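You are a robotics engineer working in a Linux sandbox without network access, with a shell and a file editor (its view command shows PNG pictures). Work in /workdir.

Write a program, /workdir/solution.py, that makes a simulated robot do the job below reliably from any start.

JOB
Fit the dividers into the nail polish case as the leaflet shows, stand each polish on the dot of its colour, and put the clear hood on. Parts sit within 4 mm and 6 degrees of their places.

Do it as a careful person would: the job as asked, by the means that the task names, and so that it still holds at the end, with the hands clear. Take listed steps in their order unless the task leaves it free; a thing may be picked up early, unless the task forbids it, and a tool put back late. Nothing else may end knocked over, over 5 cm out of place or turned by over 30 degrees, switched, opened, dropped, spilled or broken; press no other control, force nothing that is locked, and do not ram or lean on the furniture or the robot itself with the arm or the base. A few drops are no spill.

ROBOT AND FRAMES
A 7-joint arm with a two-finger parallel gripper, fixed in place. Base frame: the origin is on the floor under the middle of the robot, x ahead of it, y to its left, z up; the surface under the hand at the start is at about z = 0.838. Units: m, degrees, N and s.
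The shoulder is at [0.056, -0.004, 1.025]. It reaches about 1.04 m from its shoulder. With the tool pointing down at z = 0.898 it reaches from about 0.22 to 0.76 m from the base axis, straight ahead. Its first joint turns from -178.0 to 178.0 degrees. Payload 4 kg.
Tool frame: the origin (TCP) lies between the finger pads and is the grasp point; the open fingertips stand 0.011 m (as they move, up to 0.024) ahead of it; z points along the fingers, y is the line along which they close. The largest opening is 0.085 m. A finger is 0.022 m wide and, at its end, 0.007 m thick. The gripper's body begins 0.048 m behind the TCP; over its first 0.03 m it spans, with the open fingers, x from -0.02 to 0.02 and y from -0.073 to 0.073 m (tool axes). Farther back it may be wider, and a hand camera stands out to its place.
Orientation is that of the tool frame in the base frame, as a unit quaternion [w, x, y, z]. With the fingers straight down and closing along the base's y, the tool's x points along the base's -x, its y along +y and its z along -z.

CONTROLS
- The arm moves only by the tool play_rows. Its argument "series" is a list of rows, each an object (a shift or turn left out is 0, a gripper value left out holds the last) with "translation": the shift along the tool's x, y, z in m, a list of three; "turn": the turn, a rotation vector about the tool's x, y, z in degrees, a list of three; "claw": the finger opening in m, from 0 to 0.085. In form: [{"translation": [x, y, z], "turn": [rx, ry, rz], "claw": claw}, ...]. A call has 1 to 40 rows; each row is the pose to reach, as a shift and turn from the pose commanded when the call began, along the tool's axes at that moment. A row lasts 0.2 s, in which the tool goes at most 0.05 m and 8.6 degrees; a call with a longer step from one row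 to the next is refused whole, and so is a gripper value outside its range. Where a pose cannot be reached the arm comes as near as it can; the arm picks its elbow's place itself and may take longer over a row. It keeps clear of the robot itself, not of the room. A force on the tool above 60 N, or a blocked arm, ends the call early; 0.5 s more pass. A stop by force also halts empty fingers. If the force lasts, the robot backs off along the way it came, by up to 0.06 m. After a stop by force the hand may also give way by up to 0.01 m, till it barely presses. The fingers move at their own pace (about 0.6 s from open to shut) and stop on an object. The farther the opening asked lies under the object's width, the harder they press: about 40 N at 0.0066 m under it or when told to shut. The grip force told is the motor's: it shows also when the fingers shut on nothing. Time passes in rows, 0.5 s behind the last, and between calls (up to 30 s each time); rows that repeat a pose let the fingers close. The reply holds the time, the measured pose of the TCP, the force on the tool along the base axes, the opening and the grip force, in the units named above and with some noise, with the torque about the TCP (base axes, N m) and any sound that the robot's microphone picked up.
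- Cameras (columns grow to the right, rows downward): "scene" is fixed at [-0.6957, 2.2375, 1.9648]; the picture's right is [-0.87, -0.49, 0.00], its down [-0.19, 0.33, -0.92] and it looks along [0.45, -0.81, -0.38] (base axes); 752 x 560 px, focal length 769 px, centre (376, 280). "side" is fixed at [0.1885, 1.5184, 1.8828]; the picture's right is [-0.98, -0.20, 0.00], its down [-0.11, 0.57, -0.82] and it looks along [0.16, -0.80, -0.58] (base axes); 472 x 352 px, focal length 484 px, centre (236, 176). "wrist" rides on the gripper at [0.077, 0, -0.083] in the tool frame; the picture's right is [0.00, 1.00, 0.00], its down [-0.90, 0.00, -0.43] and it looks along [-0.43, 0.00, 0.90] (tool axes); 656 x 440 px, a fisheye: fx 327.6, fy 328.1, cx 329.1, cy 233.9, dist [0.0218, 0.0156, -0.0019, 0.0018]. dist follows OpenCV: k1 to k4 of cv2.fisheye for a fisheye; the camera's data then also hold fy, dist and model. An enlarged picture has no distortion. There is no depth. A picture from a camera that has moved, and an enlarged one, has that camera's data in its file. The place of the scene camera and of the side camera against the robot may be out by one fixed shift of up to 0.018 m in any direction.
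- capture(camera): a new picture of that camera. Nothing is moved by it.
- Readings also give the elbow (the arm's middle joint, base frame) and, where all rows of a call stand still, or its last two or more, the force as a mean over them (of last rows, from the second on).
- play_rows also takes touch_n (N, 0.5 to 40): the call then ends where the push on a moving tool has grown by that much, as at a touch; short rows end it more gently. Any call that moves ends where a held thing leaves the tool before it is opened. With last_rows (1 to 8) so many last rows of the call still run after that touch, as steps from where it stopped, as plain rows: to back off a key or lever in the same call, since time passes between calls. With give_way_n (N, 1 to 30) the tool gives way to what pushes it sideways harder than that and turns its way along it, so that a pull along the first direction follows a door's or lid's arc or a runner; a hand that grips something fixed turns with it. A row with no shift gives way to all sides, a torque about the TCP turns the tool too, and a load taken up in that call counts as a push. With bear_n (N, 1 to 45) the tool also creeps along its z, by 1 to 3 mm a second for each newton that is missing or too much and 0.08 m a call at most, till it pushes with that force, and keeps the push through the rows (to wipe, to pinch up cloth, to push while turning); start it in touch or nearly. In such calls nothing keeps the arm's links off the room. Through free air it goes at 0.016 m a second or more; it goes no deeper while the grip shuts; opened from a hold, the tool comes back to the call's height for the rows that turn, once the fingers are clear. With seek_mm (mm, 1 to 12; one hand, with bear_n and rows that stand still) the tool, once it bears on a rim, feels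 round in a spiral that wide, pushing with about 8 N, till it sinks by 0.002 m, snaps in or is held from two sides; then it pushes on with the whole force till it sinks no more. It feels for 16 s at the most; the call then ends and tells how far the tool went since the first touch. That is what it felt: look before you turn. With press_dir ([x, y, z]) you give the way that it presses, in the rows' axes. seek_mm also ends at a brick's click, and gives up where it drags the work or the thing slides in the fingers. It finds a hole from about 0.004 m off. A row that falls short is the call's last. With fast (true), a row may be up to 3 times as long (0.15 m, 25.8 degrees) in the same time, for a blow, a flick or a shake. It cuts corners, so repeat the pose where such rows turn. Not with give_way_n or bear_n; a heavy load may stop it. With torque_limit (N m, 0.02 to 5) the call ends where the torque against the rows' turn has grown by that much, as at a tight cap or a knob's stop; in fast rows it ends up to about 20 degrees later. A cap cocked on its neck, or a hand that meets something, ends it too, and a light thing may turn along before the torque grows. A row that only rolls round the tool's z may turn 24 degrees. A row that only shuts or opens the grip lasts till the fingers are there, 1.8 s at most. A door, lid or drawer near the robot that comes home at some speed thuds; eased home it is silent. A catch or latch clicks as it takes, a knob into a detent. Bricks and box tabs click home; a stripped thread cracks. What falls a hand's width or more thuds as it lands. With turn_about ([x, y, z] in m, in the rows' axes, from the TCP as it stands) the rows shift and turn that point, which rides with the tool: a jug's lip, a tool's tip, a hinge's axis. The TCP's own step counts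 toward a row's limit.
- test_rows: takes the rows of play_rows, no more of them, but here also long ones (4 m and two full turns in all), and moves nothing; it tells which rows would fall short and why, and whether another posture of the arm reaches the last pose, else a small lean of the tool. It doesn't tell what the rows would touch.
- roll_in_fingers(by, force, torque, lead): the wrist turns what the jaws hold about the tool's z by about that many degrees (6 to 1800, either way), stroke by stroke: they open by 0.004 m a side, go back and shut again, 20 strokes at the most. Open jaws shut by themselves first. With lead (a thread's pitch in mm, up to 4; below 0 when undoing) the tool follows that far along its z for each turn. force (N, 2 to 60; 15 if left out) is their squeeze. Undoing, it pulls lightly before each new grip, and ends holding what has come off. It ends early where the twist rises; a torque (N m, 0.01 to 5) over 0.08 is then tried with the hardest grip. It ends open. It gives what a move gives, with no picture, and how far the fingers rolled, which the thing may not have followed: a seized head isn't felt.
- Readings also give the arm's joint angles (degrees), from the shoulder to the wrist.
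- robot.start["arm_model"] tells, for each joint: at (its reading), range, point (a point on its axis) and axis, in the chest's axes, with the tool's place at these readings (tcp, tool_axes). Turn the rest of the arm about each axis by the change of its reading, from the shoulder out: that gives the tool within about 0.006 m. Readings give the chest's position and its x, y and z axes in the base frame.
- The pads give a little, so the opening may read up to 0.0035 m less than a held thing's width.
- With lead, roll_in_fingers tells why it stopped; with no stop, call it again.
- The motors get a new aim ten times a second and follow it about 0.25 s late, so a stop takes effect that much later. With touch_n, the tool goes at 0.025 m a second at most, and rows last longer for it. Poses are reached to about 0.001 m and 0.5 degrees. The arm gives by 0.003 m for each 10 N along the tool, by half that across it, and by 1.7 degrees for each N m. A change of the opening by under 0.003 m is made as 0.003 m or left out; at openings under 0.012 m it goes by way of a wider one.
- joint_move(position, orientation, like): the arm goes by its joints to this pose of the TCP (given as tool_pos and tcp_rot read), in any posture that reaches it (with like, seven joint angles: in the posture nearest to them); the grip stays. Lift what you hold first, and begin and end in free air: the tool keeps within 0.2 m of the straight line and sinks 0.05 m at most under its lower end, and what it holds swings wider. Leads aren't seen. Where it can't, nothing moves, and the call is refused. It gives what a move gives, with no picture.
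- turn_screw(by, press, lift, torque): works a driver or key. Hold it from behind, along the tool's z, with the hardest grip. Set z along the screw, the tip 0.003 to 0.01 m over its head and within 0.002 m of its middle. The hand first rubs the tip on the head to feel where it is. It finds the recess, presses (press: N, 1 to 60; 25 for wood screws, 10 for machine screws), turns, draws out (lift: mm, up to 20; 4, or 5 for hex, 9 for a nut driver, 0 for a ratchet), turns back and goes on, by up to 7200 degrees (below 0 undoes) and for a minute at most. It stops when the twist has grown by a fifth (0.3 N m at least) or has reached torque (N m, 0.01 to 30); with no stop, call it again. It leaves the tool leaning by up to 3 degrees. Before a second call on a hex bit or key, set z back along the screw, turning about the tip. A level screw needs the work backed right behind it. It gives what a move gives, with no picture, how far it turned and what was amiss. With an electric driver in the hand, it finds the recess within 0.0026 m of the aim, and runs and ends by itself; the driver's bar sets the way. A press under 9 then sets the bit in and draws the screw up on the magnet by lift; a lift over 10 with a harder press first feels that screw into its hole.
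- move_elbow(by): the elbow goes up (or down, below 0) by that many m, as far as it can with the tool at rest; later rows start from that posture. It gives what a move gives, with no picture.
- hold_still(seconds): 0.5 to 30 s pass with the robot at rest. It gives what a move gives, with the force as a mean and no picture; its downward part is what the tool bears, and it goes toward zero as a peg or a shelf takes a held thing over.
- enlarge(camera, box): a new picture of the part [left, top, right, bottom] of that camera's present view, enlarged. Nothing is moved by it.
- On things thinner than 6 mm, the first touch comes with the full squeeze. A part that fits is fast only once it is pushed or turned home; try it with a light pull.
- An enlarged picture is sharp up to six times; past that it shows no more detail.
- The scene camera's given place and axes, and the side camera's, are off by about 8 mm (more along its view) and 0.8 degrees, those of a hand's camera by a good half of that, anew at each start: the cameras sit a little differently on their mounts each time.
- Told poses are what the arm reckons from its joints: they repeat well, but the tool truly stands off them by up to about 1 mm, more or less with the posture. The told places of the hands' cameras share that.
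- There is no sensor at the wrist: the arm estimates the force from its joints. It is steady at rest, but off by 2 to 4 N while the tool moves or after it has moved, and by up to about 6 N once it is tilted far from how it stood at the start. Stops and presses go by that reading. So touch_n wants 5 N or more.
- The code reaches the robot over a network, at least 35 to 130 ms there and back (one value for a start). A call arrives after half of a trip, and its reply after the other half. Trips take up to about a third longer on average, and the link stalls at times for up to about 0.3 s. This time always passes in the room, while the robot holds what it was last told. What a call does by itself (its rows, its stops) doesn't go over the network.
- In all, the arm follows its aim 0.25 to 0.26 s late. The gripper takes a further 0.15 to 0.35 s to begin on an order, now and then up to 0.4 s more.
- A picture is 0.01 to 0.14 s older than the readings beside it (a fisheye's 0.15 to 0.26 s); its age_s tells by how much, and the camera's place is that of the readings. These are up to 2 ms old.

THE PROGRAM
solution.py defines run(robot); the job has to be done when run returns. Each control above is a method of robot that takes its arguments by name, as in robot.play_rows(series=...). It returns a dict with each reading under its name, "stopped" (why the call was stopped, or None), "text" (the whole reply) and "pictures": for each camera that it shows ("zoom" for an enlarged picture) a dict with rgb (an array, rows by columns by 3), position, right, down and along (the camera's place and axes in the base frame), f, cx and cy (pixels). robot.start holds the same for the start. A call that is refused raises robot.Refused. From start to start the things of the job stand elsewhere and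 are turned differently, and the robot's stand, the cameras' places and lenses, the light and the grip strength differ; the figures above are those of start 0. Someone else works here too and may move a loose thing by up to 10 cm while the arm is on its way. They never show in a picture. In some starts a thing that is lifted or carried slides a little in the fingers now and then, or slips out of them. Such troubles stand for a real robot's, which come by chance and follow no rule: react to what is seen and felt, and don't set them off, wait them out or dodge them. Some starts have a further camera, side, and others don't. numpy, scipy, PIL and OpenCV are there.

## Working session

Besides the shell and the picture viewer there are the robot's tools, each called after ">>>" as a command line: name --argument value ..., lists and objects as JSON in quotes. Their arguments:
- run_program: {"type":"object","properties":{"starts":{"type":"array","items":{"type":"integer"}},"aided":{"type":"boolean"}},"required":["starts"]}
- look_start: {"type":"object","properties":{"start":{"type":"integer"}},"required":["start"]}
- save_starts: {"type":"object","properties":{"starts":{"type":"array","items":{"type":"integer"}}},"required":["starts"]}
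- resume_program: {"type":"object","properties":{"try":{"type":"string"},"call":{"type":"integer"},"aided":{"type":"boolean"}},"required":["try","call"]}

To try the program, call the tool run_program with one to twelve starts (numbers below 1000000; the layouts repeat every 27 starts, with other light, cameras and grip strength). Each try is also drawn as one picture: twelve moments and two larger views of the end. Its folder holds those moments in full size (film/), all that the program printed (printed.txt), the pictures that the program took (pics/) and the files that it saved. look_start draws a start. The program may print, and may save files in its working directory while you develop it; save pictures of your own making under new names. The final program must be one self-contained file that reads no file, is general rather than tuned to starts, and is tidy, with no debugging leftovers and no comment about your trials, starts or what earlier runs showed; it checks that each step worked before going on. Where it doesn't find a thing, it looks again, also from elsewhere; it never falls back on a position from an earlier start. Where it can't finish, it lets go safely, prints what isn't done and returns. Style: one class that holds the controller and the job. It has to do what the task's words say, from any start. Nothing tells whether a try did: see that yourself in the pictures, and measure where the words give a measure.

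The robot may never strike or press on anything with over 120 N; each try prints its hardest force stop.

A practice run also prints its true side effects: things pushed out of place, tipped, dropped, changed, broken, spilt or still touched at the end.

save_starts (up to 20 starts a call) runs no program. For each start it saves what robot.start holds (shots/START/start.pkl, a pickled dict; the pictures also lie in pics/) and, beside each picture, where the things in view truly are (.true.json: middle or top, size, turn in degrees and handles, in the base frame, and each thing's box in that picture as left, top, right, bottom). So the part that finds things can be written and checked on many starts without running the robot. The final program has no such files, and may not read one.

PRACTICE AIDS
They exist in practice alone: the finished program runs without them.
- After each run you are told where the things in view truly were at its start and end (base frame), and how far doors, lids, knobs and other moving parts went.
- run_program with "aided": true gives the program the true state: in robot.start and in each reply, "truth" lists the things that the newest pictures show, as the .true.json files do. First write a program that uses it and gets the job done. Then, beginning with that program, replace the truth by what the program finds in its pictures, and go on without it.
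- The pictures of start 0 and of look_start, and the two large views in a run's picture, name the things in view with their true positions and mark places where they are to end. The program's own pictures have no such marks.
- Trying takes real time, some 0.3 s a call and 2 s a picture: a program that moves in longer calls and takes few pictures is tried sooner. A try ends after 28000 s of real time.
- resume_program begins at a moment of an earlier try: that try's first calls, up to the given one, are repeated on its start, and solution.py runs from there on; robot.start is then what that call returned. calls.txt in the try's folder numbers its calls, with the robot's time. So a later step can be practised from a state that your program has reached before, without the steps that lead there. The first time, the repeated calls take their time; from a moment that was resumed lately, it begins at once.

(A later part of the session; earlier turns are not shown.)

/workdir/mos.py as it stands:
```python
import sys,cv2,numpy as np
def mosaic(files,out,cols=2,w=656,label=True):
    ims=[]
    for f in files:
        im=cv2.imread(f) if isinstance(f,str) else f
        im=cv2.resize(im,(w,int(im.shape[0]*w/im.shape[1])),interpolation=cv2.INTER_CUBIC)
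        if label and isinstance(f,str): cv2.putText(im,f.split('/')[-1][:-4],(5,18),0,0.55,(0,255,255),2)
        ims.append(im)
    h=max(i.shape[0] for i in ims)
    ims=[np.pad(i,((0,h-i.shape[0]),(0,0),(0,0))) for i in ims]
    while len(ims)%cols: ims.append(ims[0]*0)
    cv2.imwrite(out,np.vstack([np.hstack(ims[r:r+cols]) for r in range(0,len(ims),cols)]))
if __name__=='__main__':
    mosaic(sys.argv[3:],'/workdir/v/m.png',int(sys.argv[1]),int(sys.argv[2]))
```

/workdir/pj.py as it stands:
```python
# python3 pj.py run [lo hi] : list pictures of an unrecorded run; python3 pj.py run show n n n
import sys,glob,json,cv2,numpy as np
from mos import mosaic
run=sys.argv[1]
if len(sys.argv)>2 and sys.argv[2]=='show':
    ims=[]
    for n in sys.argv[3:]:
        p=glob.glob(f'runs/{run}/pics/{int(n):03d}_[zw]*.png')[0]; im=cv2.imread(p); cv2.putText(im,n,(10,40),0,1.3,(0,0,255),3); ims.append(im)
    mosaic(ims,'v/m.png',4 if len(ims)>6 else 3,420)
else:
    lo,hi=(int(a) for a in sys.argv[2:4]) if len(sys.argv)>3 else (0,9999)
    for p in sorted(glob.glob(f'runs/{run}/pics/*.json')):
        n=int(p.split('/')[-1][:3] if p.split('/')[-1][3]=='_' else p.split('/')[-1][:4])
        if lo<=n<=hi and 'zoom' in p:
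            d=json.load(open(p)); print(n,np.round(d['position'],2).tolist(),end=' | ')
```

```bash
cd /workdir && ls runs/042_start255/pics | grep png | tr '\n' ' ' | cut -c1-200; echo; python3 pj.py 042_start255 100 999; echo; awk 'NR>=340' runs/042_start255/calls.txt | awk '{printf "%s:%s:%s ", $1,$2,substr($4,1,4)}' | cut -c1-7000
```

```text
000_scene.png 000_side.png 000_wrist.png 008_wrist.png 011_wrist.png 013_zoom.png 016_zoom.png 018_zoom.png 021_zoom.png 023_zoom.png 026_zoom.png 028_zoom.png 031_zoom.png 035_wrist.png 037_wrist.png

109 [0.48, 0.06, 1.17] | 112 [0.48, -0.08, 1.17] | 113 [0.48, -0.08, 1.17] | 115 [0.67, -0.21, 1.05] | 124 [0.5, -0.06, 1.06] | 125 [0.5, -0.06, 1.06] | 134 [0.48, 0.06, 1.17] | 137 [0.48, -0.08, 1.17] | 138 [0.48, -0.08, 1.17] | 140 [0.68, -0.25, 1.05] | 148 [0.57, -0.04, 1.05] | 149 [0.57, -0.04, 1.05] | 158 [0.48, 0.06, 1.17] | 160 [0.48, -0.08, 1.17] | 161 [0.48, -0.08, 1.17] | 164 [0.66, -0.44, 1.14] | 172 [0.43, -0.37, 1.13] | 179 [0.43, -0.37, 1.13] | 182 [0.69, -0.29, 1.05] | 189 [0.58, 0.01, 1.05] | 190 [0.58, 0.01, 1.05] | 199 [0.48, 0.06, 1.17] | 201 [0.48, -0.08, 1.17] | 202 [0.48, -0.08, 1.17] | 205 [0.6, 0.33, 1.09] | 212 [0.64, -0.06, 1.09] | 213 [0.64, -0.06, 1.09] | 221 [0.64, -0.06, 1.1] | 222 [0.64, -0.06, 1.1] | 224 [0.58, 0.1, 1.07] | 232 [0.63, -0.08, 1.07] | 233 [0.63, -0.08, 1.07] | 241 [0.63, -0.08, 1.07] | 242 [0.63, -0.08, 1.07] | 244 [0.63, 0.25, 1.09] | 252 [0.63, 0.07, 1.09] | 253 [0.63, 0.07, 1.09] | 260 [0.63, 0.07, 1.1] | 261 [0.63, 0.07, 1.1] | 264 [0.64, 0.26, 1.08] | 271 [0.61, -0.06, 1.09] | 272 [0.61, -0.06, 1.09] | 280 [0.61, -0.06, 1.09] | 281 [0.61, -0.06, 1.09] | 283 [0.62, 0.29, 1.09] | 291 [0.6, -0.01, 1.1] | 292 [0.6, -0.01, 1.1] | 299 [0.6, -0.01, 1.1] | 300 [0.6, -0.01, 1.1] | 302 [0.61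, 0.35, 1.08] | 310 [0.62, 0.03, 1.08] | 311 [0.62, 0.03, 1.08] | 318 [0.62, 0.03, 1.08] | 319 [0.62, 0.03, 1.08] | 322 [0.48, 0.45, 1.1] | 329 [0.54, -0.06, 1.11] | 330 [0.54, -0.06, 1.11] | 338 [0.54, -0.06, 1.11] | 339 [0.54, -0.06, 1.11] | 341 [0.41, 0.22, 1.07] | 348 [0.42, 0.1, 0.96] | 349 [0.42, 0.1, 0.96] | 357 [0.42, 0.1, 0.96] | 358 [0.42, 0.1, 0.96] | 360 [0.64, 0.15, 1.09] | 367 [0.56, 0.03, 1.09] | 368 [0.56, 0.03, 1.09] | 376 [0.56, 0.03, 1.1] | 377 [0.56, 0.03, 1.1] | 379 [0.48, 0.06, 1.17] | 381 [0.48, -0.08, 1.17] | 382 [0.48, -0.08, 1.17] | 384 [0.46, -0.36, 1.12] | 422 [0.41, -0.13, 1.27] | 424 [0.41, -0.35, 1.27] | 426 [0.41, -0.24, 1.27] | 431 [0.42, 0.11, 1.27] | 433 [0.48, 0.06, 1.17] | 435 [0.48, -0.09, 1.17] | 436 [0.48, -0.09, 1.17] | 438 [0.62, -0.07, 1.27] | 440 [0.62, -0.29, 1.27] | 443 [0.62, -0.18, 1.27] | 445 [0.62, 0.11, 1.27] | 447 [0.62, -0.11, 1.27] | 449 [0.62, -0.0, 1.27] | 451 [0.46, 0.15, 1.27] | 453 [0.46, -0.07, 1.27] | 455 [0.59, 0.04, 1.27] | 457 [0.41, 0.49, 1.27] | 459 [0.41, 0.44, 1.27] | 461 [0.49, 0.49, 1.27] | 463 [0.41, 0.21, 1.27] | 466 [0.41, -0.01, 1.27] | 468 [0.41, 0.1, 1.27] | 470 [0.41, 0.32, 1.27] | 472 [0.41, 0.1, 1.27] | 474 [0.41, 0.21, 1.27] | 476 [0.41, -0.05, 1.27] | 478 [0.41, -0.27, 1.27] | 480 [0.41, -0.16, 1.27] | 483 [0.6, -0.44, 1.27] | 485 [0.6, -0.51, 1.27] | 487 [0.62, -0.51, 1.27] | 489 [0.42, 0.15, 1.27] | 491 [0.42, -0.07, 1.27] | 494 [0.55, 0.04, 1.27] | 496 [0.41, 0.15, 1.27] | 498 [0.41, -0.07, 1.27] | 500 [0.52, 0.04, 1.27] | 502 [0.46, 0.05, 1.27] | 504 [0.46, -0.17, 1.27] | 506 [0.59, -0.06, 1.27] | 508 [0.46, 0.1, 1.27] | 510 [0.46, -0.12, 1.27] | 512 [0.59, -0.01, 1.27] | 515 [0.42, 0.05, 1.27] | 517 [0.42, -0.17, 1.27] | 519 [0.55, -0.06, 1.27] | 521 [0.42, 0.1, 1.27] | 523 [0.42, -0.12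, 1.27] | 525 [0.55, -0.01, 1.27] | 528 [0.64, -0.06, 1.1] | 535 [0.64, -0.07, 1.09] | 536 [0.64, -0.07, 1.09] | 543 [0.64, -0.06, 1.09] | 544 [0.64, -0.06, 1.09] | 546 [0.64, -0.01, 1.1] | 586 [0.42, 0.1, 1.27] | 588 [0.48, 0.06, 1.17] | 590 [0.48, -0.08, 1.17] | 591 [0.48, -0.08, 1.17] | 593 [0.62, -0.07, 1.27] | 595 [0.62, -0.29, 1.27] | 598 [0.62, -0.18, 1.27] | 600 [0.62, 0.11, 1.27] | 602 [0.62, -0.11, 1.27] | 604 [0.62, 0.0, 1.27] | 606 [0.47, 0.16, 1.27] | 608 [0.47, -0.06, 1.27] | 610 [0.6, 0.05, 1.27] | 612 [0.41, 0.11, 1.27] | 614 [0.41, -0.11, 1.27] | 616 [0.41, -0.0, 1.27] | 618 [0.41, -0.05, 1.27] | 620 [0.41, -0.27, 1.27] | 622 [0.41, -0.16, 1.27] | 624 [0.41, 0.49, 1.27] | 626 [0.41, 0.36, 1.27] | 628 [0.5, 0.47, 1.27] | 631 [0.41, 0.21, 1.27] | 633 [0.41, -0.01, 1.27] | 635 [0.41, 0.1, 1.27] | 637 [0.41, 0.32, 1.27] | 639 [0.41, 0.1, 1.27] | 641 [0.41, 0.21, 1.27] | 643 [0.6, -0.43, 1.27] | 645 [0.6, -0.51, 1.27] | 647 [0.62, -0.51, 1.27] | 649 [0.61, 0.49, 1.27] | 651 [0.61, 0.49, 1.27] | 653 [0.62, 0.49, 1.27] | 655 [0.46, 0.05, 1.27] | 657 [0.46, -0.17, 1.27] | 659 [0.59, -0.06, 1.27] | 662 [0.46, 0.1, 1.27] | 664 [0.46, -0.12, 1.27] | 666 [0.59, -0.01, 1.27] | 668 [0.43, 0.05, 1.27] | 670 [0.43, -0.17, 1.27] | 672 [0.56, -0.06, 1.27] | 674 [0.42, 0.1, 1.27] | 676 [0.42, -0.12, 1.27] | 678 [0.55, -0.01, 1.27] | 681 [0.64, -0.06, 1.1] | 688 [0.64, -0.06, 1.1] | 689 [0.64, -0.06, 1.1] | 696 [0.64, -0.06, 1.1] | 697 [0.64, -0.06, 1.1] | 699 [0.64, 0.03, 1.09] | 706 [0.64, 0.03, 1.09] | 707 [0.64, 0.03, 1.09] | 714 [0.64, 0.03, 1.1] | 715 [0.64, 0.03, 1.1] | 752 [0.42, 0.11, 1.27] | 754 [0.48, 0.06, 1.17] | 756 [0.48, -0.08, 1.17] | 757 [0.48, -0.08, 1.17] | 759 [0.61, 0.49, 1.27] | 761 [0.61, 0.49, 1.27] | 763 [0.62, 0.49, 1.27] | 766 [0.42, 0.16, 1.27]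 | 768 [0.42, -0.06, 1.27] | 770 [0.55, 0.05, 1.27] | 772 [0.41, 0.05, 1.27] | 774 [0.41, -0.17, 1.27] | 776 [0.51, -0.06, 1.27] | 778 [0.41, 0.14, 1.27] | 780 [0.41, -0.08, 1.27] | 782 [0.52, 0.03, 1.27] | 784 [0.48, 0.06, 1.17] | 786 [0.48, -0.08, 1.17] | 787 [0.48, -0.08, 1.17] | 789 [0.44, -0.25, 1.12] | 796 [0.6, -0.03, 1.13] | 797 [0.6, -0.03, 1.13] | 805 [0.6, -0.03, 1.13] | 806 [0.6, -0.03, 1.13] | 
340:630.8:enla 341:632.0:play 342:635.5:play 343:637.1:play 344:638.8:play 345:641.2:play 346:647.6:play 347:647.6:capt 348:650.0:play 349:650.0:capt 350:652.4:play 351:652.5:capt 352:654.8:play 353:658.1:join 354:658.2:capt 355:660.6:play 356:660.6:capt 357:663.0:play 358:663.0:capt 359:665.4:play 360:665.5:capt 361:668.0:play 362:668.1:capt 363:670.5:play 364:670.5:capt 365:672.9:play 366:673.0:capt 367:675.3:play 368:675.4:capt 369:677.8:play 370:677.8:capt 371:680.2:play 372:680.2:capt 373:682.6:play 374:682.6:capt 375:689.2:play 376:689.3:enla 377:692.1:play 378:692.1:enla 379:694.3:play 380:694.4:enla 381:703.4:play 382:703.4:capt 383:706.2:play 384:706.2:capt 385:706.5:enla 386:709.0:play 387:709.0:enla 388:711.4:play 389:711.4:enla 390:711.5:enla 391:715.6:play 392:715.7:enla 393:718.5:play 394:718.5:enla 395:720.7:play 396:720.8:enla 397:724.1:play 398:724.1:enla 399:726.9:play 400:727.0:enla 401:729.1:play 402:729.2:enla 403:733.6:play 404:733.7:enla 405:736.3:play 406:736.3:enla 407:738.9:play 408:739.0:enla 409:747.4:play 410:747.4:enla 411:749.4:play 412:749.4:enla 413:751.4:play 414:751.5:enla 415:755.2:play 416:755.3:enla 417:757.8:play 418:757.9:enla 419:760.1:play 420:760.1:enla 421:763.4:play 422:763.5:enla 423:766.2:play 424:766.3:enla 425:768.5:play 426:768.5:enla 427:771.8:play 428:771.8:enla 429:774.6:play 430:774.7:enla 431:776.9:play 432:776.9:enla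 433:780.8:play 434:783.2:join 435:783.3:enla 436:785.2:play 437:785.3:enla 438:787.1:play 439:787.1:enla 440:795.0:play 441:795.0:enla 442:797.6:play 443:797.6:enla 444:800.2:play 445:800.2:enla 446:805.8:play 447:805.8:enla 448:808.4:play 449:808.4:enla 450:810.8:play 451:810.9:enla 452:818.2:play 453:818.2:enla 454:820.8:play 455:820.9:enla 456:823.5:play 457:823.5:enla 458:832.7:play 459:832.8:enla 460:835.4:play 461:835.4:enla 462:838.0:play 463:838.0:enla 464:847.8:play 465:847.9:enla 466:850.4:play 467:850.5:enla 468:853.1:play 469:853.1:enla 470:875.9:play 471:875.9:enla 472:878.5:play 473:878.5:enla 474:881.1:play 475:881.2:enla 476:894.1:play 477:894.1:enla 478:895.3:play 479:898.9:play 480:900.6:play 481:902.4:play 482:904.1:play 483:905.1:play 484:905.1:enla 485:905.3:enla 486:906.3:play 487:908.6:play 488:914.2:play 489:915.7:play 490:917.3:play 491:918.6:play 492:918.7:enla 493:918.8:enla 494:923.2:play 495:923.3:enla 496:924.5:play 497:928.0:play 498:929.6:play 499:931.3:play 500:932.5:play 501:933.6:play 502:938.6:play 503:938.6:capt 504:941.0:play 505:941.0:capt 506:943.4:play 507:943.5:capt 508:945.8:play 509:945.9:capt 510:948.3:play 511:948.3:capt 512:950.7:play 513:950.7:capt 514:953.1:play 515:953.1:capt 516:955.7:play 517:955.8:capt 518:958.1:play 519:958.2:capt 520:960.5:play 521:960.6:capt 522:963.0:play 523:963.0:capt 524:965.4:play 525:965.4:capt 526:967.8:play 527:967.9:capt 528:970.3:play 529:970.3:capt 530:977.0:play 531:977.1:capt 532:979.9:play 533:980.1:capt 534:980.5:enla 535:982.9:play 536:982.9:enla 537:985.3:play 538:985.4:enla 539:985.4:enla 540:989.3:play 541:989.4:enla 542:992.1:play 543:992.2:enla 544:994.4:play 545:994.4:enla 546:997.7:play 547:997.8:enla 548:1000.6:play 549:1000.6:enla 550:1002.8:play 551:1002.8:enla 552:1007.4:play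 553:1007.4:enla 554:1010.0:play 555:1010.0:enla 556:1012.6:play 557:1012.7:enla 558:1020.4:play 559:1020.5:enla 560:1023.2:play 561:1023.3:enla 562:1025.5:play 563:1025.5:enla 564:1028.2:play 565:1028.3:enla 566:1031.0:play 567:1031.1:enla 568:1033.3:play 569:1033.3:enla 570:1038.9:play 571:1038.9:enla 572:1041.3:play 573:1041.4:enla 574:1043.8:play 575:1043.8:enla 576:1047.3:play 577:1047.3:enla 578:1049.9:play 579:1050.0:enla 580:1052.1:play 581:1052.2:enla 582:1055.5:play 583:1055.6:enla 584:1058.4:play 585:1058.4:enla 586:1060.6:play 587:1060.7:enla 588:1066.2:play 589:1066.2:enla 590:1068.4:play 591:1068.4:enla 592:1070.2:play 593:1070.3:enla 594:1080.9:play 595:1081.0:enla 596:1081.9:play 597:1082.0:enla 598:1083.2:play 599:1083.2:enla 600:1096.7:play 601:1096.8:enla 602:1099.6:play 603:1099.6:enla 604:1102.2:play 605:1102.2:enla 606:1111.9:play 607:1112.0:enla 608:1114.6:play 609:1114.6:enla 610:1117.2:play 611:1117.2:enla 612:1128.2:play 613:1128.3:enla 614:1130.9:play 615:1130.9:enla 616:1133.5:play 617:1133.5:enla 618:1157.8:play 619:1157.8:enla 620:1160.4:play 621:1160.5:enla 622:1163.0:play 623:1163.1:enla 624:1175.6:play 625:1175.7:enla 626:1176.9:play 627:1180.4:play 628:1182.0:play 629:1183.9:play 630:1185.6:play 631:1186.6:play 632:1186.6:enla 633:1186.8:enla 634:1187.8:play 635:1190.1:play 636:1195.5:play 637:1197.1:play 638:1198.6:play 639:1200.2:play 640:1200.2:enla 641:1200.3:enla 642:1204.6:play 643:1204.7:enla 644:1205.9:play 645:1209.4:play 646:1211.2:play 647:1212.9:play 648:1214.7:play 649:1215.6:play 650:1215.7:enla 651:1215.9:enla 652:1216.9:play 653:1219.2:play 654:1224.6:play 655:1226.2:play 656:1227.7:play 657:1229.3:play 658:1229.3:enla 659:1229.4:enla 660:1231.2:play 661:1236.2:play 662:1236.3:capt 663:1238.6:play 664:1238.7:capt 665:1241.1:play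 666:1241.1:capt 667:1243.5:play 668:1243.5:capt 669:1245.9:play 670:1246.0:capt 671:1248.3:play 672:1251.0:join 673:1251.1:capt 674:1253.4:play 675:1255.8:join 676:1255.8:capt 677:1258.4:play 678:1258.4:capt 679:1260.8:play 680:1260.9:capt 681:1263.2:play 682:1263.3:capt 683:1265.7:play 684:1265.7:capt 685:1268.1:play 686:1268.2:capt 687:1270.5:play 688:1270.6:capt 689:1273.0:play 690:1273.0:capt 691:1279.7:play 692:1279.8:capt 693:1282.5:play 694:1282.6:capt 695:1283.0:enla 696:1285.4:play 697:1285.5:enla 698:1287.8:play 699:1287.9:enla 700:1288.0:enla 701:1295.2:play 702:1295.3:enla 703:1296.3:play 704:1296.3:enla 705:1297.5:play 706:1297.5:enla 707:1308.9:play 708:1309.0:enla 709:1311.6:play 710:1311.6:enla 711:1314.2:play 712:1314.2:enla 713:1324.6:play 714:1324.6:enla 715:1327.2:play 716:1327.3:enla 717:1329.7:play 718:1329.7:enla 719:1340.5:play 720:1340.6:enla 721:1343.2:play 722:1343.2:enla 723:1345.6:play 724:1345.7:enla 725:1353.2:play 726:1353.3:enla 727:1355.7:play 728:1355.7:enla 729:1355.8:enla 730:1360.3:play 731:1360.3:enla 732:1361.6:play 733:1365.1:play 734:1367.2:play 735:1368.9:play 736:1370.7:play 737:1374.1:play 738:1374.2:enla 739:1374.3:enla 740:1375.3:play 741:1377.7:play 742:1383.0:play 743:1384.5:play 744:1386.1:play 745:1387.6:play 746:1387.6:enla 747:1387.7:enla 
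```

```bash
cd /workdir && grep -n "def " src/f_robot.py && wc -l src/*
```

```text
20:    def __init__(self, robot):
31:    def take(self, reply):
38:    def play(self, poses, claw=None, **options):
65:    def move(self, poses, claw=None, **options):
70:    def glide(self, target, step=0.02, claw=None, **options):
73:    def set_fingers(self, opening):
76:    def try_travel(self, target, claw=None):
91:    def travel(self, target, claw=None):
95:    def straighten(self):
108:    def rise_over(self, place):
127:    def look(self):
131:    def zoom(self, points):
141:    def look_for_case(self, place, reach):
151:    def find_work(self):
185:    def inspect(self, spot, reach):
193:    def on_counter(self, frame):
197:    def find_bottle(self, views, colour, least=0.22):
210:    def find_near(self, name, spot, reach=0.09):
221:    def count_if_seated(self, name):
228:    def seek(self, name, spot):
234:    def find_stray(self, views, name):
248:    def find_spare_dividers(self, views, kind):
250:        def in_rack(frame):
267:    def still_stands(self, views, name):
276:    def search_hood(self, views):
293:    def case_is_covered(self):
297:    def survey(self):
331:    def measure(self, views, name):
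341:    def find_again(self, name):
349:    def set_case(self, frame):
353:    def uncovered(self, view):
358:    def hand_is_upright(self):
361:    def find_case_again(self, least=0.35, frame=None):
374:    def search_case(self):
386:    def review(self):
402:    def in_front(self, view, name):
408:    def find_in_hand(self):
419:    def note_bump(self):
426:    def shove(self, name):
443:    def pick(self, plan):
478:    def holding_over(self, goal, height):
481:    def looking_at(self, goal):
486:    def best_turn(self, goal):
492:    def lower(self, goal):
499:    def let_go(self, frame):
506:    def put_aside(self, goals):
522:    def line_up(self, in_doubt):
546:    def put_in(self):
571:    def check_seat(self, name, case, frame):
579:    def next_move(self, name):
599:    def do_step(self, name):
614:    def uncover_case(self):
626:    def back_off(self):
636:    def give_up(self):
646:    def assemble(self):
662:    def work(self):
681:def run(robot):
   310 src/a_head.py
   268 src/b_fit.py
   362 src/c_find.py
   223 src/d_room.py
    65 src/e_arm.py
   239 src/e_plan.py
   682 src/f_robot.py
  2149 total
```

```bash
cd /workdir && sed -n 1,345p src/f_robot.py
```

```text
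# ------------------------------------------------------------------ the controller and the job

STEPS = ['grey 1', 'grey 2', 'brown 1', 'brown 2', *DOTS, 'hood']
EYE_HEIGHT = 1.27
# Where the camera goes for a survey: along the row, and away from the robot.
SURVEY = [[(x, -0.13) for x in np.linspace(-0.42, 0.42, 7)], [(x, 0.07) for x in np.linspace(0.42, -0.42, 7)]]
# Views of the case that tell the camera's error: the hand's yaw and lean, the distance, the place in the picture.
CHECKS = [(0, 20, 0.44, 15, -28), (0, 20, 0.44, 15, 28), (-90, 0, 0.25, 12, 18), (-90, 10, 0.28, 18, -8),
          (0, 15, 0.28, 18, -22), (0, 15, 0.26, 14, 22), (90, 10, 0.28, 18, 8), (90, 0, 0.25, 12, -18)]
# Shifts in mm along a part's axes, and turns in degrees, that are tried one by one till the part goes in.
FEELERS = [(-0.4, 0, 0), (-1.4, 0, 0), (0.9, 0, 0), (-0.4, 1.4, 0), (-0.4, -1.4, 0),
           (-0.4, 0, 1.2), (-0.4, 0, -1.2), (-2.6, 0, 0), (2.2, 0, 0)]


class Fitter:
    """Drives the robot through the job. A step that fails raises RuntimeError."""

    def __init__(self, robot):
        self.robot = robot
        self.lens = robot.start['pictures']['wrist']
        self.mount, self.balance = np.zeros(6), np.full(3, 1 / 170)
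        self.things, self.seated, self.lost_at, self.held = {}, {}, {}, None
        self.row = self.room = self.way_out = None
        self.take(robot.start)
        self.aimed = self.tool

    # -------------------------------------------------------------- moving

    def take(self, reply):
        w, x, y, z = reply['tcp_rot']
        self.tool = pose(reply['tool_pos'], Rotation.from_quat([x, y, z, w]).as_matrix())
        self.opening, self.joints = reply['grip_width'], np.array(reply['joint angles'])
        self.last = reply  #D
        return reply.get('stopped')

    def play(self, poses, claw=None, **options):
        """Go through the poses; gives why the arm stopped early, if it did."""
        while poses:
            rows = []
            for target in poses[:40]:
                change = np.linalg.inv(self.aimed) @ target
                turn = np.degrees(turn_of(change[:3, :3]))
                rows.append({'translation': change[:3, 3].tolist(), 'turn': turn.tolist()})
                if claw is not None:
                    rows[-1]['claw'] = float(np.clip(claw, 0.0, OPEN))
                if np.linalg.norm(turn) > 150:
                    break
            stop = self.take(self.robot.play_rows(series=rows, **options))
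            if self.held and self.opening < self.held.width - 0.0035:
                name, self.held, self.aimed = self.held.name, None, self.tool
                self.lost_at[name] = self.tool[:3, 3]
                note('LOST', name, self.tool, stop)  #D
                raise RuntimeError(f'the {name} part slipped out of the fingers')
            miss = change_between(target, self.tool)
            near = np.linalg.norm(miss[:3]) < 0.006 and np.linalg.norm(miss[3:]) < np.radians(3)
            self.aimed = nudged(target, 0.25 * miss) if near and not stop else self.tool
            note('   play', len(rows), (target[:3, 3] * 1e3).round(1), 'err', ((self.tool[:3, 3] - target[:3, 3]) * 1e3).round(1), np.degrees(np.linalg.norm(miss[3:])).round(1), 'F', self.last['contact_force'], 'w', self.opening, self.last['grip_force'], 'q', self.joints.round().astype(int), stop or '', self.last.get('sound', ''))  #D
            if stop or not near:
                return stop or 'the arm fell short'
            poses = poses[len(rows):]
        return None

    def move(self, poses, claw=None, **options):
        stop = self.play(poses + poses[-1:], claw, **options)
        if stop:
            raise RuntimeError(stop)

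    def glide(self, target, step=0.02, claw=None, **options):
        self.move(straight(self.aimed, target, step), claw, **options)

    def set_fingers(self, opening):
        self.play([self.aimed] * 3, opening)

    def try_travel(self, target, claw=None):
        """Go to a pose through free space; tells whether there was a way."""
        if np.linalg.norm(change_between(self.aimed, target) * [1, 1, 1, 0.15, 0.15, 0.15]) < 0.015:
            self.glide(target, 0.01, claw)
            return True
        balls = hand_balls(np.clip(claw or 0.0, self.opening, OPEN))
        if self.held:
            carried = thing_balls(self.held.name)
            balls = np.vstack([balls, np.column_stack([carry(self.held.frame, carried[:, :3]), carried[:, 3]])])
        ease, path = plan_route(self.room, self.things, self.aimed, target, balls)
        note('  route', ease, len(path))  #D
        if ease > 0.1:
            self.move(path, claw)
        return ease > 0.1

    def travel(self, target, claw=None):
        if not self.try_travel(target, claw):
            raise RuntimeError('there is no clear way')

    def straighten(self):
        """In free air, bring the elbow back over the wrist, where the plans expect it."""
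        if abs(self.joints[2]) > 35:
            x, y, z, w = Rotation.from_matrix(self.tool[:3, :3]).as_quat()
            try:
                self.take(self.robot.joint_move(position=self.tool[:3, 3].tolist(), orientation=[w, x, y, z],
                                                like=joints_for(self.tool).tolist()))
            except self.robot.Refused:
                self.take(self.robot.move_elbow(by=0.3))
                note('   refused')  #D
            note('   straighten', self.joints.round())  #D
            self.aimed = self.tool

    def rise_over(self, place):
        """Bring the camera to a place high over the counter, if the arm reaches it."""
        leaning = [eye_pose(level(place, EYE_HEIGHT), 0, lean) for lean in range(20, 55, 5)]
        tools = [tool for tool in leaning if slack(tool) > 8]
        if not tools:
            return False
        try:
            arrived = self.try_travel(tools[0], None if self.held else OPEN)
        except RuntimeError as trouble:
            note('rise_over', trouble)  #D
            if 'body' not in str(trouble) and 'fell short' not in str(trouble):
                raise
            arrived = False
        if self.tool[2, 3] > 1.1:
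            self.straighten()
        return arrived

    # -------------------------------------------------------------- seeing

    def look(self):
        reply = self.robot.capture(camera='wrist')
        return read_view(reply['pictures']['wrist'], self.mount, self.balance, self.opening)

    def zoom(self, points):
        eye, lens = nudged(self.tool @ pose(CAMERA, CAMERA_AXES), self.mount), self.lens
        pixels = project(Record(place=eye[:3, 3], axes=eye[:3, :3], fx=lens['f'], fy=lens['fy'], cx=lens['cx'],
                                cy=lens['cy'], dist=np.array(lens['dist'])), points)
        size = np.array(lens['rgb'].shape[1::-1])
        low = np.clip(pixels.min(0) - 6, 0, size - 60)
        high = np.clip(pixels.max(0) + 6, low + 60, size)
        reply = self.robot.enlarge(camera='wrist', box=[int(v) for v in (*low, *high)])
        return read_view(reply['pictures']['zoom'], self.mount, self.balance, self.opening)

    def look_for_case(self, place, reach):
        """Look down from a place and set the colours by the pale counter.
        Gives the case's score and pose, and the picture."""
        if not self.rise_over(place):
            return 0.0, None, None
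        picture = self.robot.capture(camera='wrist')['pictures']['wrist']
        self.balance = 1 / np.median(picture['rgb'][picture['rgb'].min(-1) > 90], 0)
        view = read_view(picture, self.mount, self.balance, self.opening)
        return *find_case([view], place + 0.1 * unit(place - SHOULDER), reach)[0], picture

    def find_work(self):
        """Find the case, and learn from it how the camera sits on the hand."""
        angles = np.linspace(0, -azimuth(self.tool[:3, 3]), 20)
        self.move([flat_pose(0, 0, 0, angle) @ self.aimed for angle in angles], OPEN)
        self.glide(pose(level(self.tool[:3, 3], EYE_HEIGHT - 0.09), self.tool[:3, :3]), 0.04)
        self.glide(nudged(self.aimed, [0, 0, 0, 0, 0, np.radians(self.joints[6])]))
        for angle in np.radians([0, 45, -45, 90, -90]):
            score, case, _ = self.look_for_case(SHOULDER + 0.42 * heading(angle), 0.35)
            note('case', np.degrees(angle), score, case)  #D
            if score > 0.5:
                break
        else:
            raise RuntimeError('the case is not in sight')
        score, case, overview = self.look_for_case(case[:3, 3] - 0.1 * unit(level(case[:3, 3] - SHOULDER, 0)), 0.15)
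        if score < 0.5:
            raise RuntimeError('the case is not where it was seen')
        views = []
        for yaw, lean, distance, up, side in CHECKS:
            axes = hand_axes(azimuth(case[:3, 3] - SHOULDER) + np.radians(yaw), np.radians(lean))
            ray = axes @ Rotation.from_euler('yx', [up, side], degrees=True).apply(CAMERA_AXES[:, 2])
            tool = pose(case[:3, 3] - distance * ray - axes @ CAMERA, axes)
            if slack(tool) > 3:
                self.move(swung(self.aimed, tool))
                views.append(self.zoom(carry(case, bounds('case'))))
        self.glide(shifted(self.aimed, 0.14 * UP), 0.04)
        found = calibrate(views, case, self.mount)
        if found is None:
            raise RuntimeError('the views of the case disagree')
        self.mount, self.things['case'] = found
        if self.balance.min() < 1 / 235:
            self.balance = balance_by_floor(views, found[1])
        self.row = find_row([read_view(overview, self.mount, self.balance, OPEN)], found[1])
        note('mount', (self.mount[:3] * 1e3).round(2), np.degrees(self.mount[3:]).round(2), found[1], 'row', self.row)  #D

    def inspect(self, spot, reach):
        """Enlarged views of a spot from several sides."""
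        x, y, _ = carry(np.linalg.inv(self.row), spot)
        eyes = np.clip([[x - 0.11, y - 0.1, 0], [x + 0.11, y - 0.1, 0], [x, y + 0.03, 0]],
                       [-0.5, -0.14, 0], [0.5, 0.07, 0])
        box = level(spot, FLOOR) + corners((-reach, reach), (-reach, reach), (0, 0.05))
        return [self.zoom(box) for eye in carry(self.row, eyes) if self.rise_over(eye)]

    def on_counter(self, frame):
        x, y, _ = carry(np.linalg.inv(self.row), frame[:3, 3])
        return abs(x) < 0.62 and -0.36 < y < 0.3

    def find_bottle(self, views, colour, least=0.22):
        found = find_polish(views, colour, self.row[:3, 3], 0.6, self.things)
        for score, frame in [item for item in found if self.on_counter(item[1])][:6]:
            note('candidate', colour, score, frame)  #D
            if score > 0.05 and (score < 0.3 or colour == 'white'):
                spot = carry(frame, 0.03 * UP)
                close = self.inspect(spot, 0.06)
                score, frame = polish_at(close, colour, carry(frame, MIDDLE), COUNTER + 0.004) if close else (0.0, None)
                note('  inspected', score, frame)  #D
            if score > least:
                self.things[colour] = settled(colour, frame)
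                return

    def find_near(self, name, spot, reach=0.09):
        """Look closely for a part that may lie any way round near a spot; tells whether it is there."""
        close = self.inspect(spot, 0.1)
        score, frame = find_fallen(close, kind_of(name), spot, reach, self.things) if close else (0.0, None)
        note('near', name, spot.round(3), score, frame)  #D
        if score < 0.26:
            return False
        self.things[name] = settled(kind_of(name), frame)
        self.count_if_seated(name)
        return True

    def count_if_seated(self, name):
        """Put a part on the list if it is in its place. A brown divider goes right down only the right way up."""
        frame, seat = self.things[name], self.things['case'] @ seat_of(name)
        tilt = abs(wrap(tilt_of(frame), 180 if kind_of(name) == 'brown' else 360))
        if np.linalg.norm(carry(seat, MIDDLE) - carry(frame, MIDDLE)) < 0.0035 and tilt < 2.5:
            self.things[name], self.seated[name] = seat, seat_of(name)

    def seek(self, name, spot):
        """Find a part anew that has left its known place for somewhere near the spot."""
        del self.things[name]
        if name == 'hood' or not self.find_near(name, spot):
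            raise RuntimeError(f'the {name} part is not where it should be')

    def find_stray(self, views, name):
        """Look for a part that is not where such parts rest: wherever the views hint at it,
        where it left the fingers, in the case and in the rack."""
        found = [find_fallen(near, kind_of(name), centre, 0.2, self.things, 10)
                 for centre in carry(self.row, corners((-0.3, 0.0, 0.3), (-0.06,), (0.0,)))
                 if (near := nearest_views(views, centre, 5))]
        note('stray', name, [(round(float(score), 2), frame[:3, 3].round(3)) for score, frame in found])  #D
        score, frame = ranked(found)[0]
        spots = [carry(frame, MIDDLE) if score > 0.08 else None, self.lost_at.get(name),
                 self.things['case'][:3, 3], carry(self.row, np.array([0.17, 0.0, 0.0]))]
        for spot in spots:
            if spot is not None and self.find_near(name, spot):
                return

    def find_spare_dividers(self, views, kind):
        """Find the dividers of a kind that stand ready. One that doesn't is left the earlier turn."""
        def in_rack(frame):
            return self.room is None or any(np.linalg.norm((frame - slot)[:2, 3]) < 0.005
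                                            for slot in self.room.fixed.values())

        missing = [name for name in (f'{kind} 2', f'{kind} 1') if name not in self.things]
        if missing:
            centre = carry(self.row, np.array([0.22, 0.0, 0.0]))
            found = [(score, frame) for score, frame in find_dividers(views, kind, centre, 0.25, 8)
                     if all(distance_to(name, place, frame[:3, 3] + 0.02 * UP) > 0.01
                            for name, place in self.things.items())]
            note(kind, [round(float(score), 2) for score, _ in found])  #D
            frames = [frame for score, frame in found if score > (0.3 if in_rack(frame) else 0.6)][:len(missing)]
            frames.sort(key=lambda frame: -np.linalg.norm((frame - self.row)[:3, 3]))
            for name, frame in zip(missing, frames):
                if self.room is None or not self.find_near(name, carry(frame, MIDDLE), 0.02):
                    self.things[name] = frame

    def still_stands(self, views, name):
        """Whether a spare divider is seen upright where it was."""
        frame = self.things[name]
        if kind_of(name) not in LENGTH or has_fallen(name, frame):
            return False
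        near = nearest_views(views, frame[:3, 3], 3)
        seen, support = fit(near, frame, cues_of(kind_of(name)), [4, 3, 0.5, 2, 0.1, 2])
        return support > 0.55 and np.linalg.norm(change_between(frame, seen)[:3]) < 0.003

    def search_hood(self, views):
        """Find the hood. Unless the views show it plainly where it was left, look closely: it may lean on something."""
        self.seated.pop('hood', None)
        known = self.things.pop('hood', None)
        for score, frame in find_hood(views, self.row[:3, 3], 0.55)[:3]:
            note('hood', score, frame)  #D
            undisturbed = self.room is None or known is not None and np.linalg.norm((known - frame)[:3, 3]) < 0.005
            if score < 0.26 or not undisturbed:
                close = self.inspect(frame[:3, 3], 0.12)
                score, frame = find_leaning_hood(close, frame) if close else (0.0, None)
                note('  leaning hood', score, frame)  #D
                if score < 0.42:
                    continue
            self.things['hood'] = frame
            return
        raise RuntimeError('the hood is not in sight')

    def case_is_covered(self):
        points = carry(self.things['hood'], thing_balls('hood')[:, :3])
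        return np.all(abs(carry(np.linalg.inv(self.things['case']), points)[:, :2]) < RIM - PLATE, 1).any()

    def survey(self):
        """Look over the counter: where each part is, and which space is free."""
        views = []
        for eyes in SURVEY:
            views += [self.look() for x, y in eyes if self.rise_over(carry(self.row, np.array([x, y, 0.0])))]
            if self.room is None:
                self.row = find_row(views, self.things['case'])
        mark_ground(views, self.row)
        self.search_hood(views)
        if self.case_is_covered():
            with suppress(RuntimeError):
                self.search_case()
        elif self.room is not None:
            self.search_case()
            self.review()
        self.things = {name: frame for name, frame in self.things.items()
                       if name in ('case', 'hood', *self.seated) or self.still_stands(views, name)}
        for kind in LENGTH:
            self.find_spare_dividers(views, kind)
        for colour in DOTS:
            if colour not in self.things:
                self.find_bottle(views, colour)
        for name in [name for name in STEPS[:-1] if name not in self.things][:4]:
            self.find_stray(views, name)
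        for colour in ('white', 'orange'):
            if colour not in self.things:
                self.find_bottle(views, colour, 0.14)
        if self.room is None:
            self.room = new_room(self.row)
            self.room.fixed = {f'rack {name}': self.things[name] for name in STEPS[:4] if name in self.things}
        self.room.fixed = {name: frame for name, frame in self.room.fixed.items() if kind_of(name) == 'rack'}
        carve(self.room, views, self.things)
        dump('room.pk', (self.room, self.things, self.row, self.mount, self.balance, Rec.n))  #D

    def measure(self, views, name):
        """The pose of a resting part, if the views show it about where it should be."""
        kind, frame = kind_of(name), self.things[name]
        fitted, support = fit(views, frame, cues_of(kind), doubt_about(name, frame))
        colour = likeness(views, fitted, name) if name in DOTS else 1.0
        note('again', name, support, colour, change_text(frame, fitted), fitted)  #D
        pale = name == 'white' and distance_to('case', self.things['case'], carry(frame, MIDDLE)) < 0.025
        least = 0.32 if kind not in LENGTH or has_fallen(name, frame) else 0.42 if name in self.seated else 0.55
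        return fitted if support > least and colour > (0.05 if pale else 0.22) else None

    def find_again(self, name):
        """Measure a resting part from where the hand is now."""
        fitted = self.measure([self.zoom(carry(self.things[name], bounds(name, 0.012)))], name)
        if fitted is None:
            raise RuntimeError(f'the {name} part is not where it should be')
```

```bash
cd /workdir && sed -n 345,682p src/f_robot.py
```

```text
            raise RuntimeError(f'the {name} part is not where it should be')
        self.things[name] = fitted
        return fitted

    def set_case(self, frame):
        self.things['case'] = frame
        self.things.update({name: frame @ seat for name, seat in self.seated.items()})

    def uncovered(self, view):
        if self.held is None or self.held.name == 'hood':
            return view
        return hidden(view, {self.held.name: self.tool @ self.held.frame})

    def hand_is_upright(self):
        return tilt_of(self.tool) > 145

    def find_case_again(self, least=0.35, frame=None):
        """The case as it is seen from where the hand is now, if it is about where it was, or at the given pose."""
        frame = self.things['case'] if frame is None else frame
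        view = hidden(self.uncovered(self.zoom(carry(frame, bounds('case')))),
                      {name: frame @ seat for name, seat in self.seated.items() if name != 'hood'})
        fitted, support = fit([view], frame, cues_of('case'), [1.5, 1.5, 0.01, 0.01, 0.01, 1])
        note('case again', support, change_text(frame, fitted), fitted)  #D
        if support < least or np.linalg.norm(fitted[:3, 3] - frame[:3, 3]) > 0.0035:
            return None
        if self.hand_is_upright():
            self.set_case(fitted)
        return fitted

    def search_case(self):
        """Find the case anew from high above, and from both sides, as a held part hides what lies straight ahead."""
        place, views = self.things['case'][:3, 3], []
        for side in (0.12, -0.12, 0.0, 0.2, -0.2):
            if self.rise_over(place - 0.1 * self.row[:3, 1] + side * self.row[:3, 0]):
                views.append(self.uncovered(self.look()))
                score, frame = find_case(views, place, 0.16, self.seated)[0] if len(views) > 1 else (0.0, None)
                note('search case', score, frame)  #D
                if score > 0.25 and self.find_case_again(0.33, frame) is not None:
                    return
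        raise RuntimeError('the case is not in sight')

    def review(self):
        """Look at the bottles in the case, or before those at the dividers, from two sides,
        and strike those that are not in their places off the list."""
        views, place = [], self.things['case'][:3, 3]
        for side in (-0.07, 0.07):
            tool = eye_pose(level(place - 0.04 * self.row[:3, 1] + side * self.row[:3, 0], 1.17), 0, 20)
            self.travel(tool, OPEN)
            views.append(self.zoom(carry(self.things['case'], bounds('hood', 0.005))))
        if self.find_case_again(0.5) is None:
            self.search_case()
        for name in [name for name in self.seated if name in DOTS] or list(self.seated):
            frame = self.measure([hidden(view, self.in_front(view, name)) for view in views], name)
            self.check_seat(name, self.things['case'], frame)
            if name not in (*self.seated, *DOTS):
                self.seek(name, carry(self.things[name], MIDDLE))

    def in_front(self, view, name):
        """The case's other bottles that stand nearer to the camera."""
        distances = {other: np.linalg.norm(self.things[other][:3, 3] - view.place)
                     for other in self.seated if other in DOTS}
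        return {other: self.things[other] for other, distance in distances.items() if distance < distances[name]}

    def find_in_hand(self):
        held = self.held
        frame = self.tool @ held.frame
        fitted, score = find_held(self.zoom(carry(frame, bounds(held.name, 0.012))), held.name, frame, held.width)
        note('in hand', held.name, score, change_text(self.tool, fitted @ np.linalg.inv(frame) @ self.tool), fitted)  #D
        if score < 0.25:
            raise RuntimeError(f'the {held.name} part is not in the fingers as it should be')
        held.frame = np.linalg.inv(self.tool) @ fitted

    # -------------------------------------------------------------- handling

    def note_bump(self):
        """Remember that the fingertips met something here."""
        for side in (-1, 1):
            tip = [0, side * (self.opening / 2 + 0.004), reach_of_tips(self.opening), 0, 0, 0]
            self.room.fixed[f'bump {len(self.room.fixed)}'] = nudged(self.tool, tip)
        note('BUMP', self.tool)  #D

    def shove(self, name):
        """Slide a fallen divider to where the fingers can get at it."""
        plan = plan_shove(self.room, self.things, name)
        if plan is None:
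            raise RuntimeError(f'the fingers cannot get at the {name} part')
        note('SHOVE', name, plan.start, plan.shift.round(3), plan.ease)  #D
        self.travel(shifted(plan.start, 0.09 * UP), 0.0)
        self.glide(shifted(plan.start, 0.05 * UP), 0.01)
        if self.play(straight(self.aimed, shifted(plan.start, -0.001 * UP), 0.005), touch_n=7):
            self.note_bump()
        elif self.play(straight(self.aimed, shifted(self.aimed, plan.shift), 0.005), touch_n=10):
            self.note_bump()
        spot = carry(self.things[name], MIDDLE) + level(self.tool[:3, 3] - plan.start[:3, 3], 0.0)
        self.glide(shifted(self.aimed, -0.004 * unit(plan.shift)))
        self.glide(shifted(self.aimed, 0.09 * UP), 0.01)
        self.seek(name, spot)

    def pick(self, plan):
        """Take a part and lift it; tells whether the plan still held when the part was seen from close by."""
        name, width, hold, rise = plan.name, plan.grasp.width, plan.pick @ plan.grasp.tool, plan.rise
        self.travel(shifted(self.things[name] @ hold, rise), width + 0.04)
        view = self.zoom(carry(self.things[name], bounds(name, 0.012)))
        frame = self.measure([view], name)
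        if frame is None:
            self.seek(name, carry(self.things[name], MIDDLE))
            return False
        if width == PLATE and not has_fallen(name, frame):
            frame, _ = fit([view], frame, edge_on_cues(kind_of(name))[:2], [2.5, 0.3, 0.05, 0.2, 0.05, 0.2])
        self.things[name], target = frame, frame @ hold
        ease = ease_of(self.room, self.things, name, frame, target[None], rise[None], width)[0]
        if ease < min(0.45, plan.ease - 0.1):
            return False
        self.way_out = shifted(target, rise)
        self.glide(shifted(target, 0.8 * rise), 0.01, width + SPARE)
        if self.play(straight(self.aimed, nudged(target, [0, 0, plan.grasp.dip, 0, 0, 0]), 0.005), touch_n=8):
            if change_between(self.tool, target)[2] > 0.0015:
                self.note_bump()
                self.glide(self.way_out, 0.01)
                self.way_out = None
                return False
        self.set_fingers(width - 0.008)
        if not max(width - 0.005, 0.002) < self.opening < width + 0.003:
            self.set_fingers(width + SPARE)
            raise RuntimeError(f'the fingers missed the {name} part')
        miss = nudged(np.eye(4), change_between(self.tool, target) * [1, 0, 1, 0, 1, 0])
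        self.held = Record(name=name, width=width, origin=frame, frame=miss @ np.linalg.inv(plan.grasp.tool))
        del self.things[name]
        self.glide(shifted(self.aimed, 0.015 * unit(rise) + 0.005 * UP), 0.005)
        self.glide(self.way_out, 0.015)
        self.way_out = None
        return True

    def holding_over(self, goal, height):
        return shifted(goal, height * UP) @ np.linalg.inv(self.held.frame)

    def looking_at(self, goal):
        """Where the hand waits over a goal; with a divider a little back, for its end to show on the dark floor."""
        tool = self.holding_over(goal, rise_of(self.held.name))
        return shifted(tool, -0.016 * level(tool[:3, 0], 0.0) * (self.held.width == PLATE))

    def best_turn(self, goal):
        """The goal, turned so that the hand has the most room there with the part as it is held; or None."""
        grasp = Record(tool=np.linalg.inv(self.held.frame), width=self.held.width)
        options = best_turns(self.room, self.things, self.held.name, shifted(goal, 0.002 * UP), [grasp])
        return options[0].turn if options else None

    def lower(self, goal):
        """Lower the held part toward the goal till it touches; gives how high over it it stopped."""
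        self.play(straight(self.aimed, self.holding_over(goal, -0.007), 0.002), touch_n=7)
        height = (self.tool @ self.held.frame)[2, 3] - goal[2, 3]
        note('lowered', height)  #D
        return height

    def let_go(self, frame):
        name, width = self.held.name, self.held.width
        self.things[name], self.held = frame, None
        self.set_fingers(width + SPARE)
        self.glide(shifted(self.aimed, 0.03 * UP), 0.01)
        self.glide(shifted(self.aimed, (rise_of(name) - 0.03) * UP), 0.02, width + (SPARE if name in DOTS else 0.04))

    def put_aside(self, goals):
        """Set the held part down on the counter, at the first of the goals where the hand has room."""
        name = self.held.name
        for goal in goals:
            turn = self.best_turn(goal)
            if turn is None or not self.try_travel(self.holding_over(goal @ turn, rise_of(name))):
                continue
            self.find_in_hand()
            self.glide(self.holding_over(goal @ turn, 0.8 * rise_of(name)), 0.01)
            self.glide(self.holding_over(goal @ turn, 0.015), 0.005, touch_n=8)
            if self.lower(goal @ turn) < (0.016 if name in DOTS else 0.008):
                self.let_go(goal)
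                return self.find_again(name)
            self.glide(self.holding_over(goal @ turn, rise_of(name)), 0.01)
        raise RuntimeError(f'there is no place for the {name} part')

    def line_up(self, in_doubt):
        """Bring the held part over its seat, by fresh pictures of the case and of the part; gives the seat's pose.
        A hand that leans far sees little of the case, so that any doubt is then settled from above."""
        name, searched = self.held.name, False
        for _ in range(5):
            turn = self.best_turn(self.things['case'] @ seat_of(name))
            if turn is None:
                break
            self.travel(self.looking_at(self.things['case'] @ seat_of(name) @ turn))
            self.find_in_hand()
            if self.hand_is_upright():
                sure = self.find_case_again(0.35 if searched else 0.5) is not None
            else:
                sure = searched or not in_doubt and self.find_case_again(0.4) is not None
            if not sure:
                self.search_case()
                searched = True
                continue
            goal = self.things['case'] @ seat_of(name) @ turn
            miss = change_between(self.aimed, self.looking_at(goal))
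            if np.linalg.norm(miss[:3]) < 0.004 and np.linalg.norm(miss[3:]) < np.radians(3):
                return goal
        raise RuntimeError(f'the {name} part cannot be brought over its place')

    def put_in(self):
        name, blocked = self.held.name, 0
        for _ in FEELERS:
            x, y, turn = FEELERS[blocked]
            goal = nudged(self.line_up(blocked > 0), [x / 1000, y / 1000, 0, 0, 0, np.radians(turn)])
            self.glide(self.holding_over(goal, 0.93 * rise_of(name)), 0.01)
            self.play(straight(self.aimed, self.holding_over(goal, WALL + 0.006), 0.005), touch_n=8)
            height = self.lower(goal)
            if -0.0055 < height < 0.012:
                break
            blocked += height > 0
            self.held.frame = np.linalg.inv(self.tool) @ shifted(self.tool @ self.held.frame, max(-height, 0.0) * UP)
            self.glide(self.holding_over(goal, rise_of(name)), 0.01)
        else:
            raise RuntimeError(f'the {name} part does not go in')
        self.let_go(self.things['case'] @ seat_of(name))
        self.seated[name] = seat_of(name)
        if kind_of(name) in LENGTH:
            return self.review()
        case = self.find_case_again()
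        if case is None:
            self.search_case()
            case = self.things['case']
        self.check_seat(name, case, self.find_again(name))

    def check_seat(self, name, case, frame):
        """Strike a part off the list if it is not seen close enough to its place in the case."""
        miss = 1.0 if frame is None else np.linalg.norm(change_between(case @ seat_of(name), frame)[:3])
        note('SEAT', name, miss * 1e3)  #D
        if miss > 0.003:
            del self.seated[name]
            self.things[name] = self.things[name] if frame is None else frame

    def next_move(self, name):
        """The plan that seats a part, or that first moves it, or a part in its way, to a better place.
        Of two like dividers, either may go in first."""
        seats = {other: self.things['case'] @ seat_of(other) for other in STEPS if kind_of(other) == kind_of(name)}
        plan = plan_way(self.room, self.things, name, seats[name])
        middle, fallen = self.things[name][:3, 3] + 0.015 * UP, has_fallen(name, self.things[name])
        distances = {other: distance_to(other, frame, middle) for other, frame in self.things.items()
                     if other not in (name, 'case', *self.seated) and not has_fallen(other, frame)}
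        for other in sorted(distances, key=distances.get):
            if ease_in(plan) > (TIGHT if fallen and other not in seats else 0.7) or distances[other] > 0.1:
                continue
            rest = {key: frame for key, frame in self.things.items() if key != other}
            if ease_in(plan_way(self.room, rest, name, seats[name])) > ease_in(plan) + 0.25:
                aside = plan_way(self.room, self.things, other, seats.get(other))
                plan = aside if ease_in(aside) > ease_in(plan) + 0.1 else plan
        if plan:
            plan.seats = plan.goal is seats.get(plan.name)
            note('PLAN', plan.name, 'seat' if plan.seats else plan.goal, plan_text(plan, self.things), plan.rise.round(3))  #D
        return plan

    def do_step(self, name):
        for _ in range(10):
            if name not in self.things:
                raise RuntimeError(f'the {name} part is not in sight')
            if name in self.seated:
                return
            plan = self.next_move(name)
            if plan is None and has_fallen(name, self.things[name]):
                self.shove(name)
            elif plan is None:
                raise RuntimeError(f'the hand has no room to take the {name} part')
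            elif self.pick(plan):
                self.put_in() if plan.seats else self.put_aside([plan.goal])
        raise RuntimeError(f'the {name} part could not be fitted')

    def uncover_case(self):
        """Take off a hood that lies on the case without closing it, and look afresh."""
        for _ in range(4):
            plan = plan_way(self.room, self.things, 'hood', None)
            if plan is None:
                break
            note('UNCOVER', plan.goal, plan_text(plan, self.things))  #D
            if self.pick(plan):
                self.put_aside([plan.goal])
                return self.survey()
        raise RuntimeError('the hand has no room to take the hood off')

    def back_off(self):
        """After trouble: draw the hand out, and set down what the fingers still hold."""
        above = shifted(self.aimed, np.clip(1.07 - self.aimed[2, 3], 0.0, 0.1) * UP)
        self.play(straight(self.aimed, above if self.way_out is None else self.way_out, 0.01))
        self.way_out = None
        if self.held:
            name = self.held.name
            goals = resting_places(self.room, {**self.things, name: self.held.origin}, name)
            self.put_aside([self.held.origin] + [goal for goal, _ in goals])

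    def give_up(self):
        """Leave the hand empty and clear. A part that finds no place is set down on whatever is under it."""
        with suppress(Exception):
            self.back_off()
        if self.held:
            with suppress(Exception):
                below = shifted(self.aimed, (COUNTER - self.aimed[2, 3]) * UP)
                self.play(straight(self.aimed, below, 0.004), touch_n=6)
                self.let_go(self.tool @ self.held.frame)

    def assemble(self):
        if self.row is None:
            self.find_work()
        self.survey()
        if len(self.seated) == len(STEPS) - 1:
            self.count_if_seated('hood')
        if 'hood' in self.seated:
            return
        if self.case_is_covered():
            self.uncover_case()
        for name in STEPS[:-1]:
            self.do_step(name)
        self.review()
        for name in STEPS:
            self.do_step(name)

    def work(self):
        """Do the job; after trouble, look afresh and go on, as long as that leads anywhere."""
        setbacks = Counter()
        while setbacks[len(self.seated)] < 5:
            try:
                if setbacks:
                    self.back_off()
                self.assemble()
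                print('The case is assembled.')
                return
            except Exception as trouble:
                print(f'Trouble: {trouble}')
                note('TROUBLE', trouble, '' if type(trouble) is RuntimeError else __import__('traceback').format_exc())  #D
                self.look()  #D
                setbacks[len(self.seated)] += 1
        self.give_up()
        print('Not done:', ', '.join(name for name in STEPS if name not in self.seated) or 'the last check')


def run(robot):
    Fitter(robot).work()
```

```bash
cd /workdir && python3 pj.py 042_start255 show 382 384 433 436 528 535 543 546 588 590 699 714 && cp v/m.png v/m255.png
```

```text
(no output)
```

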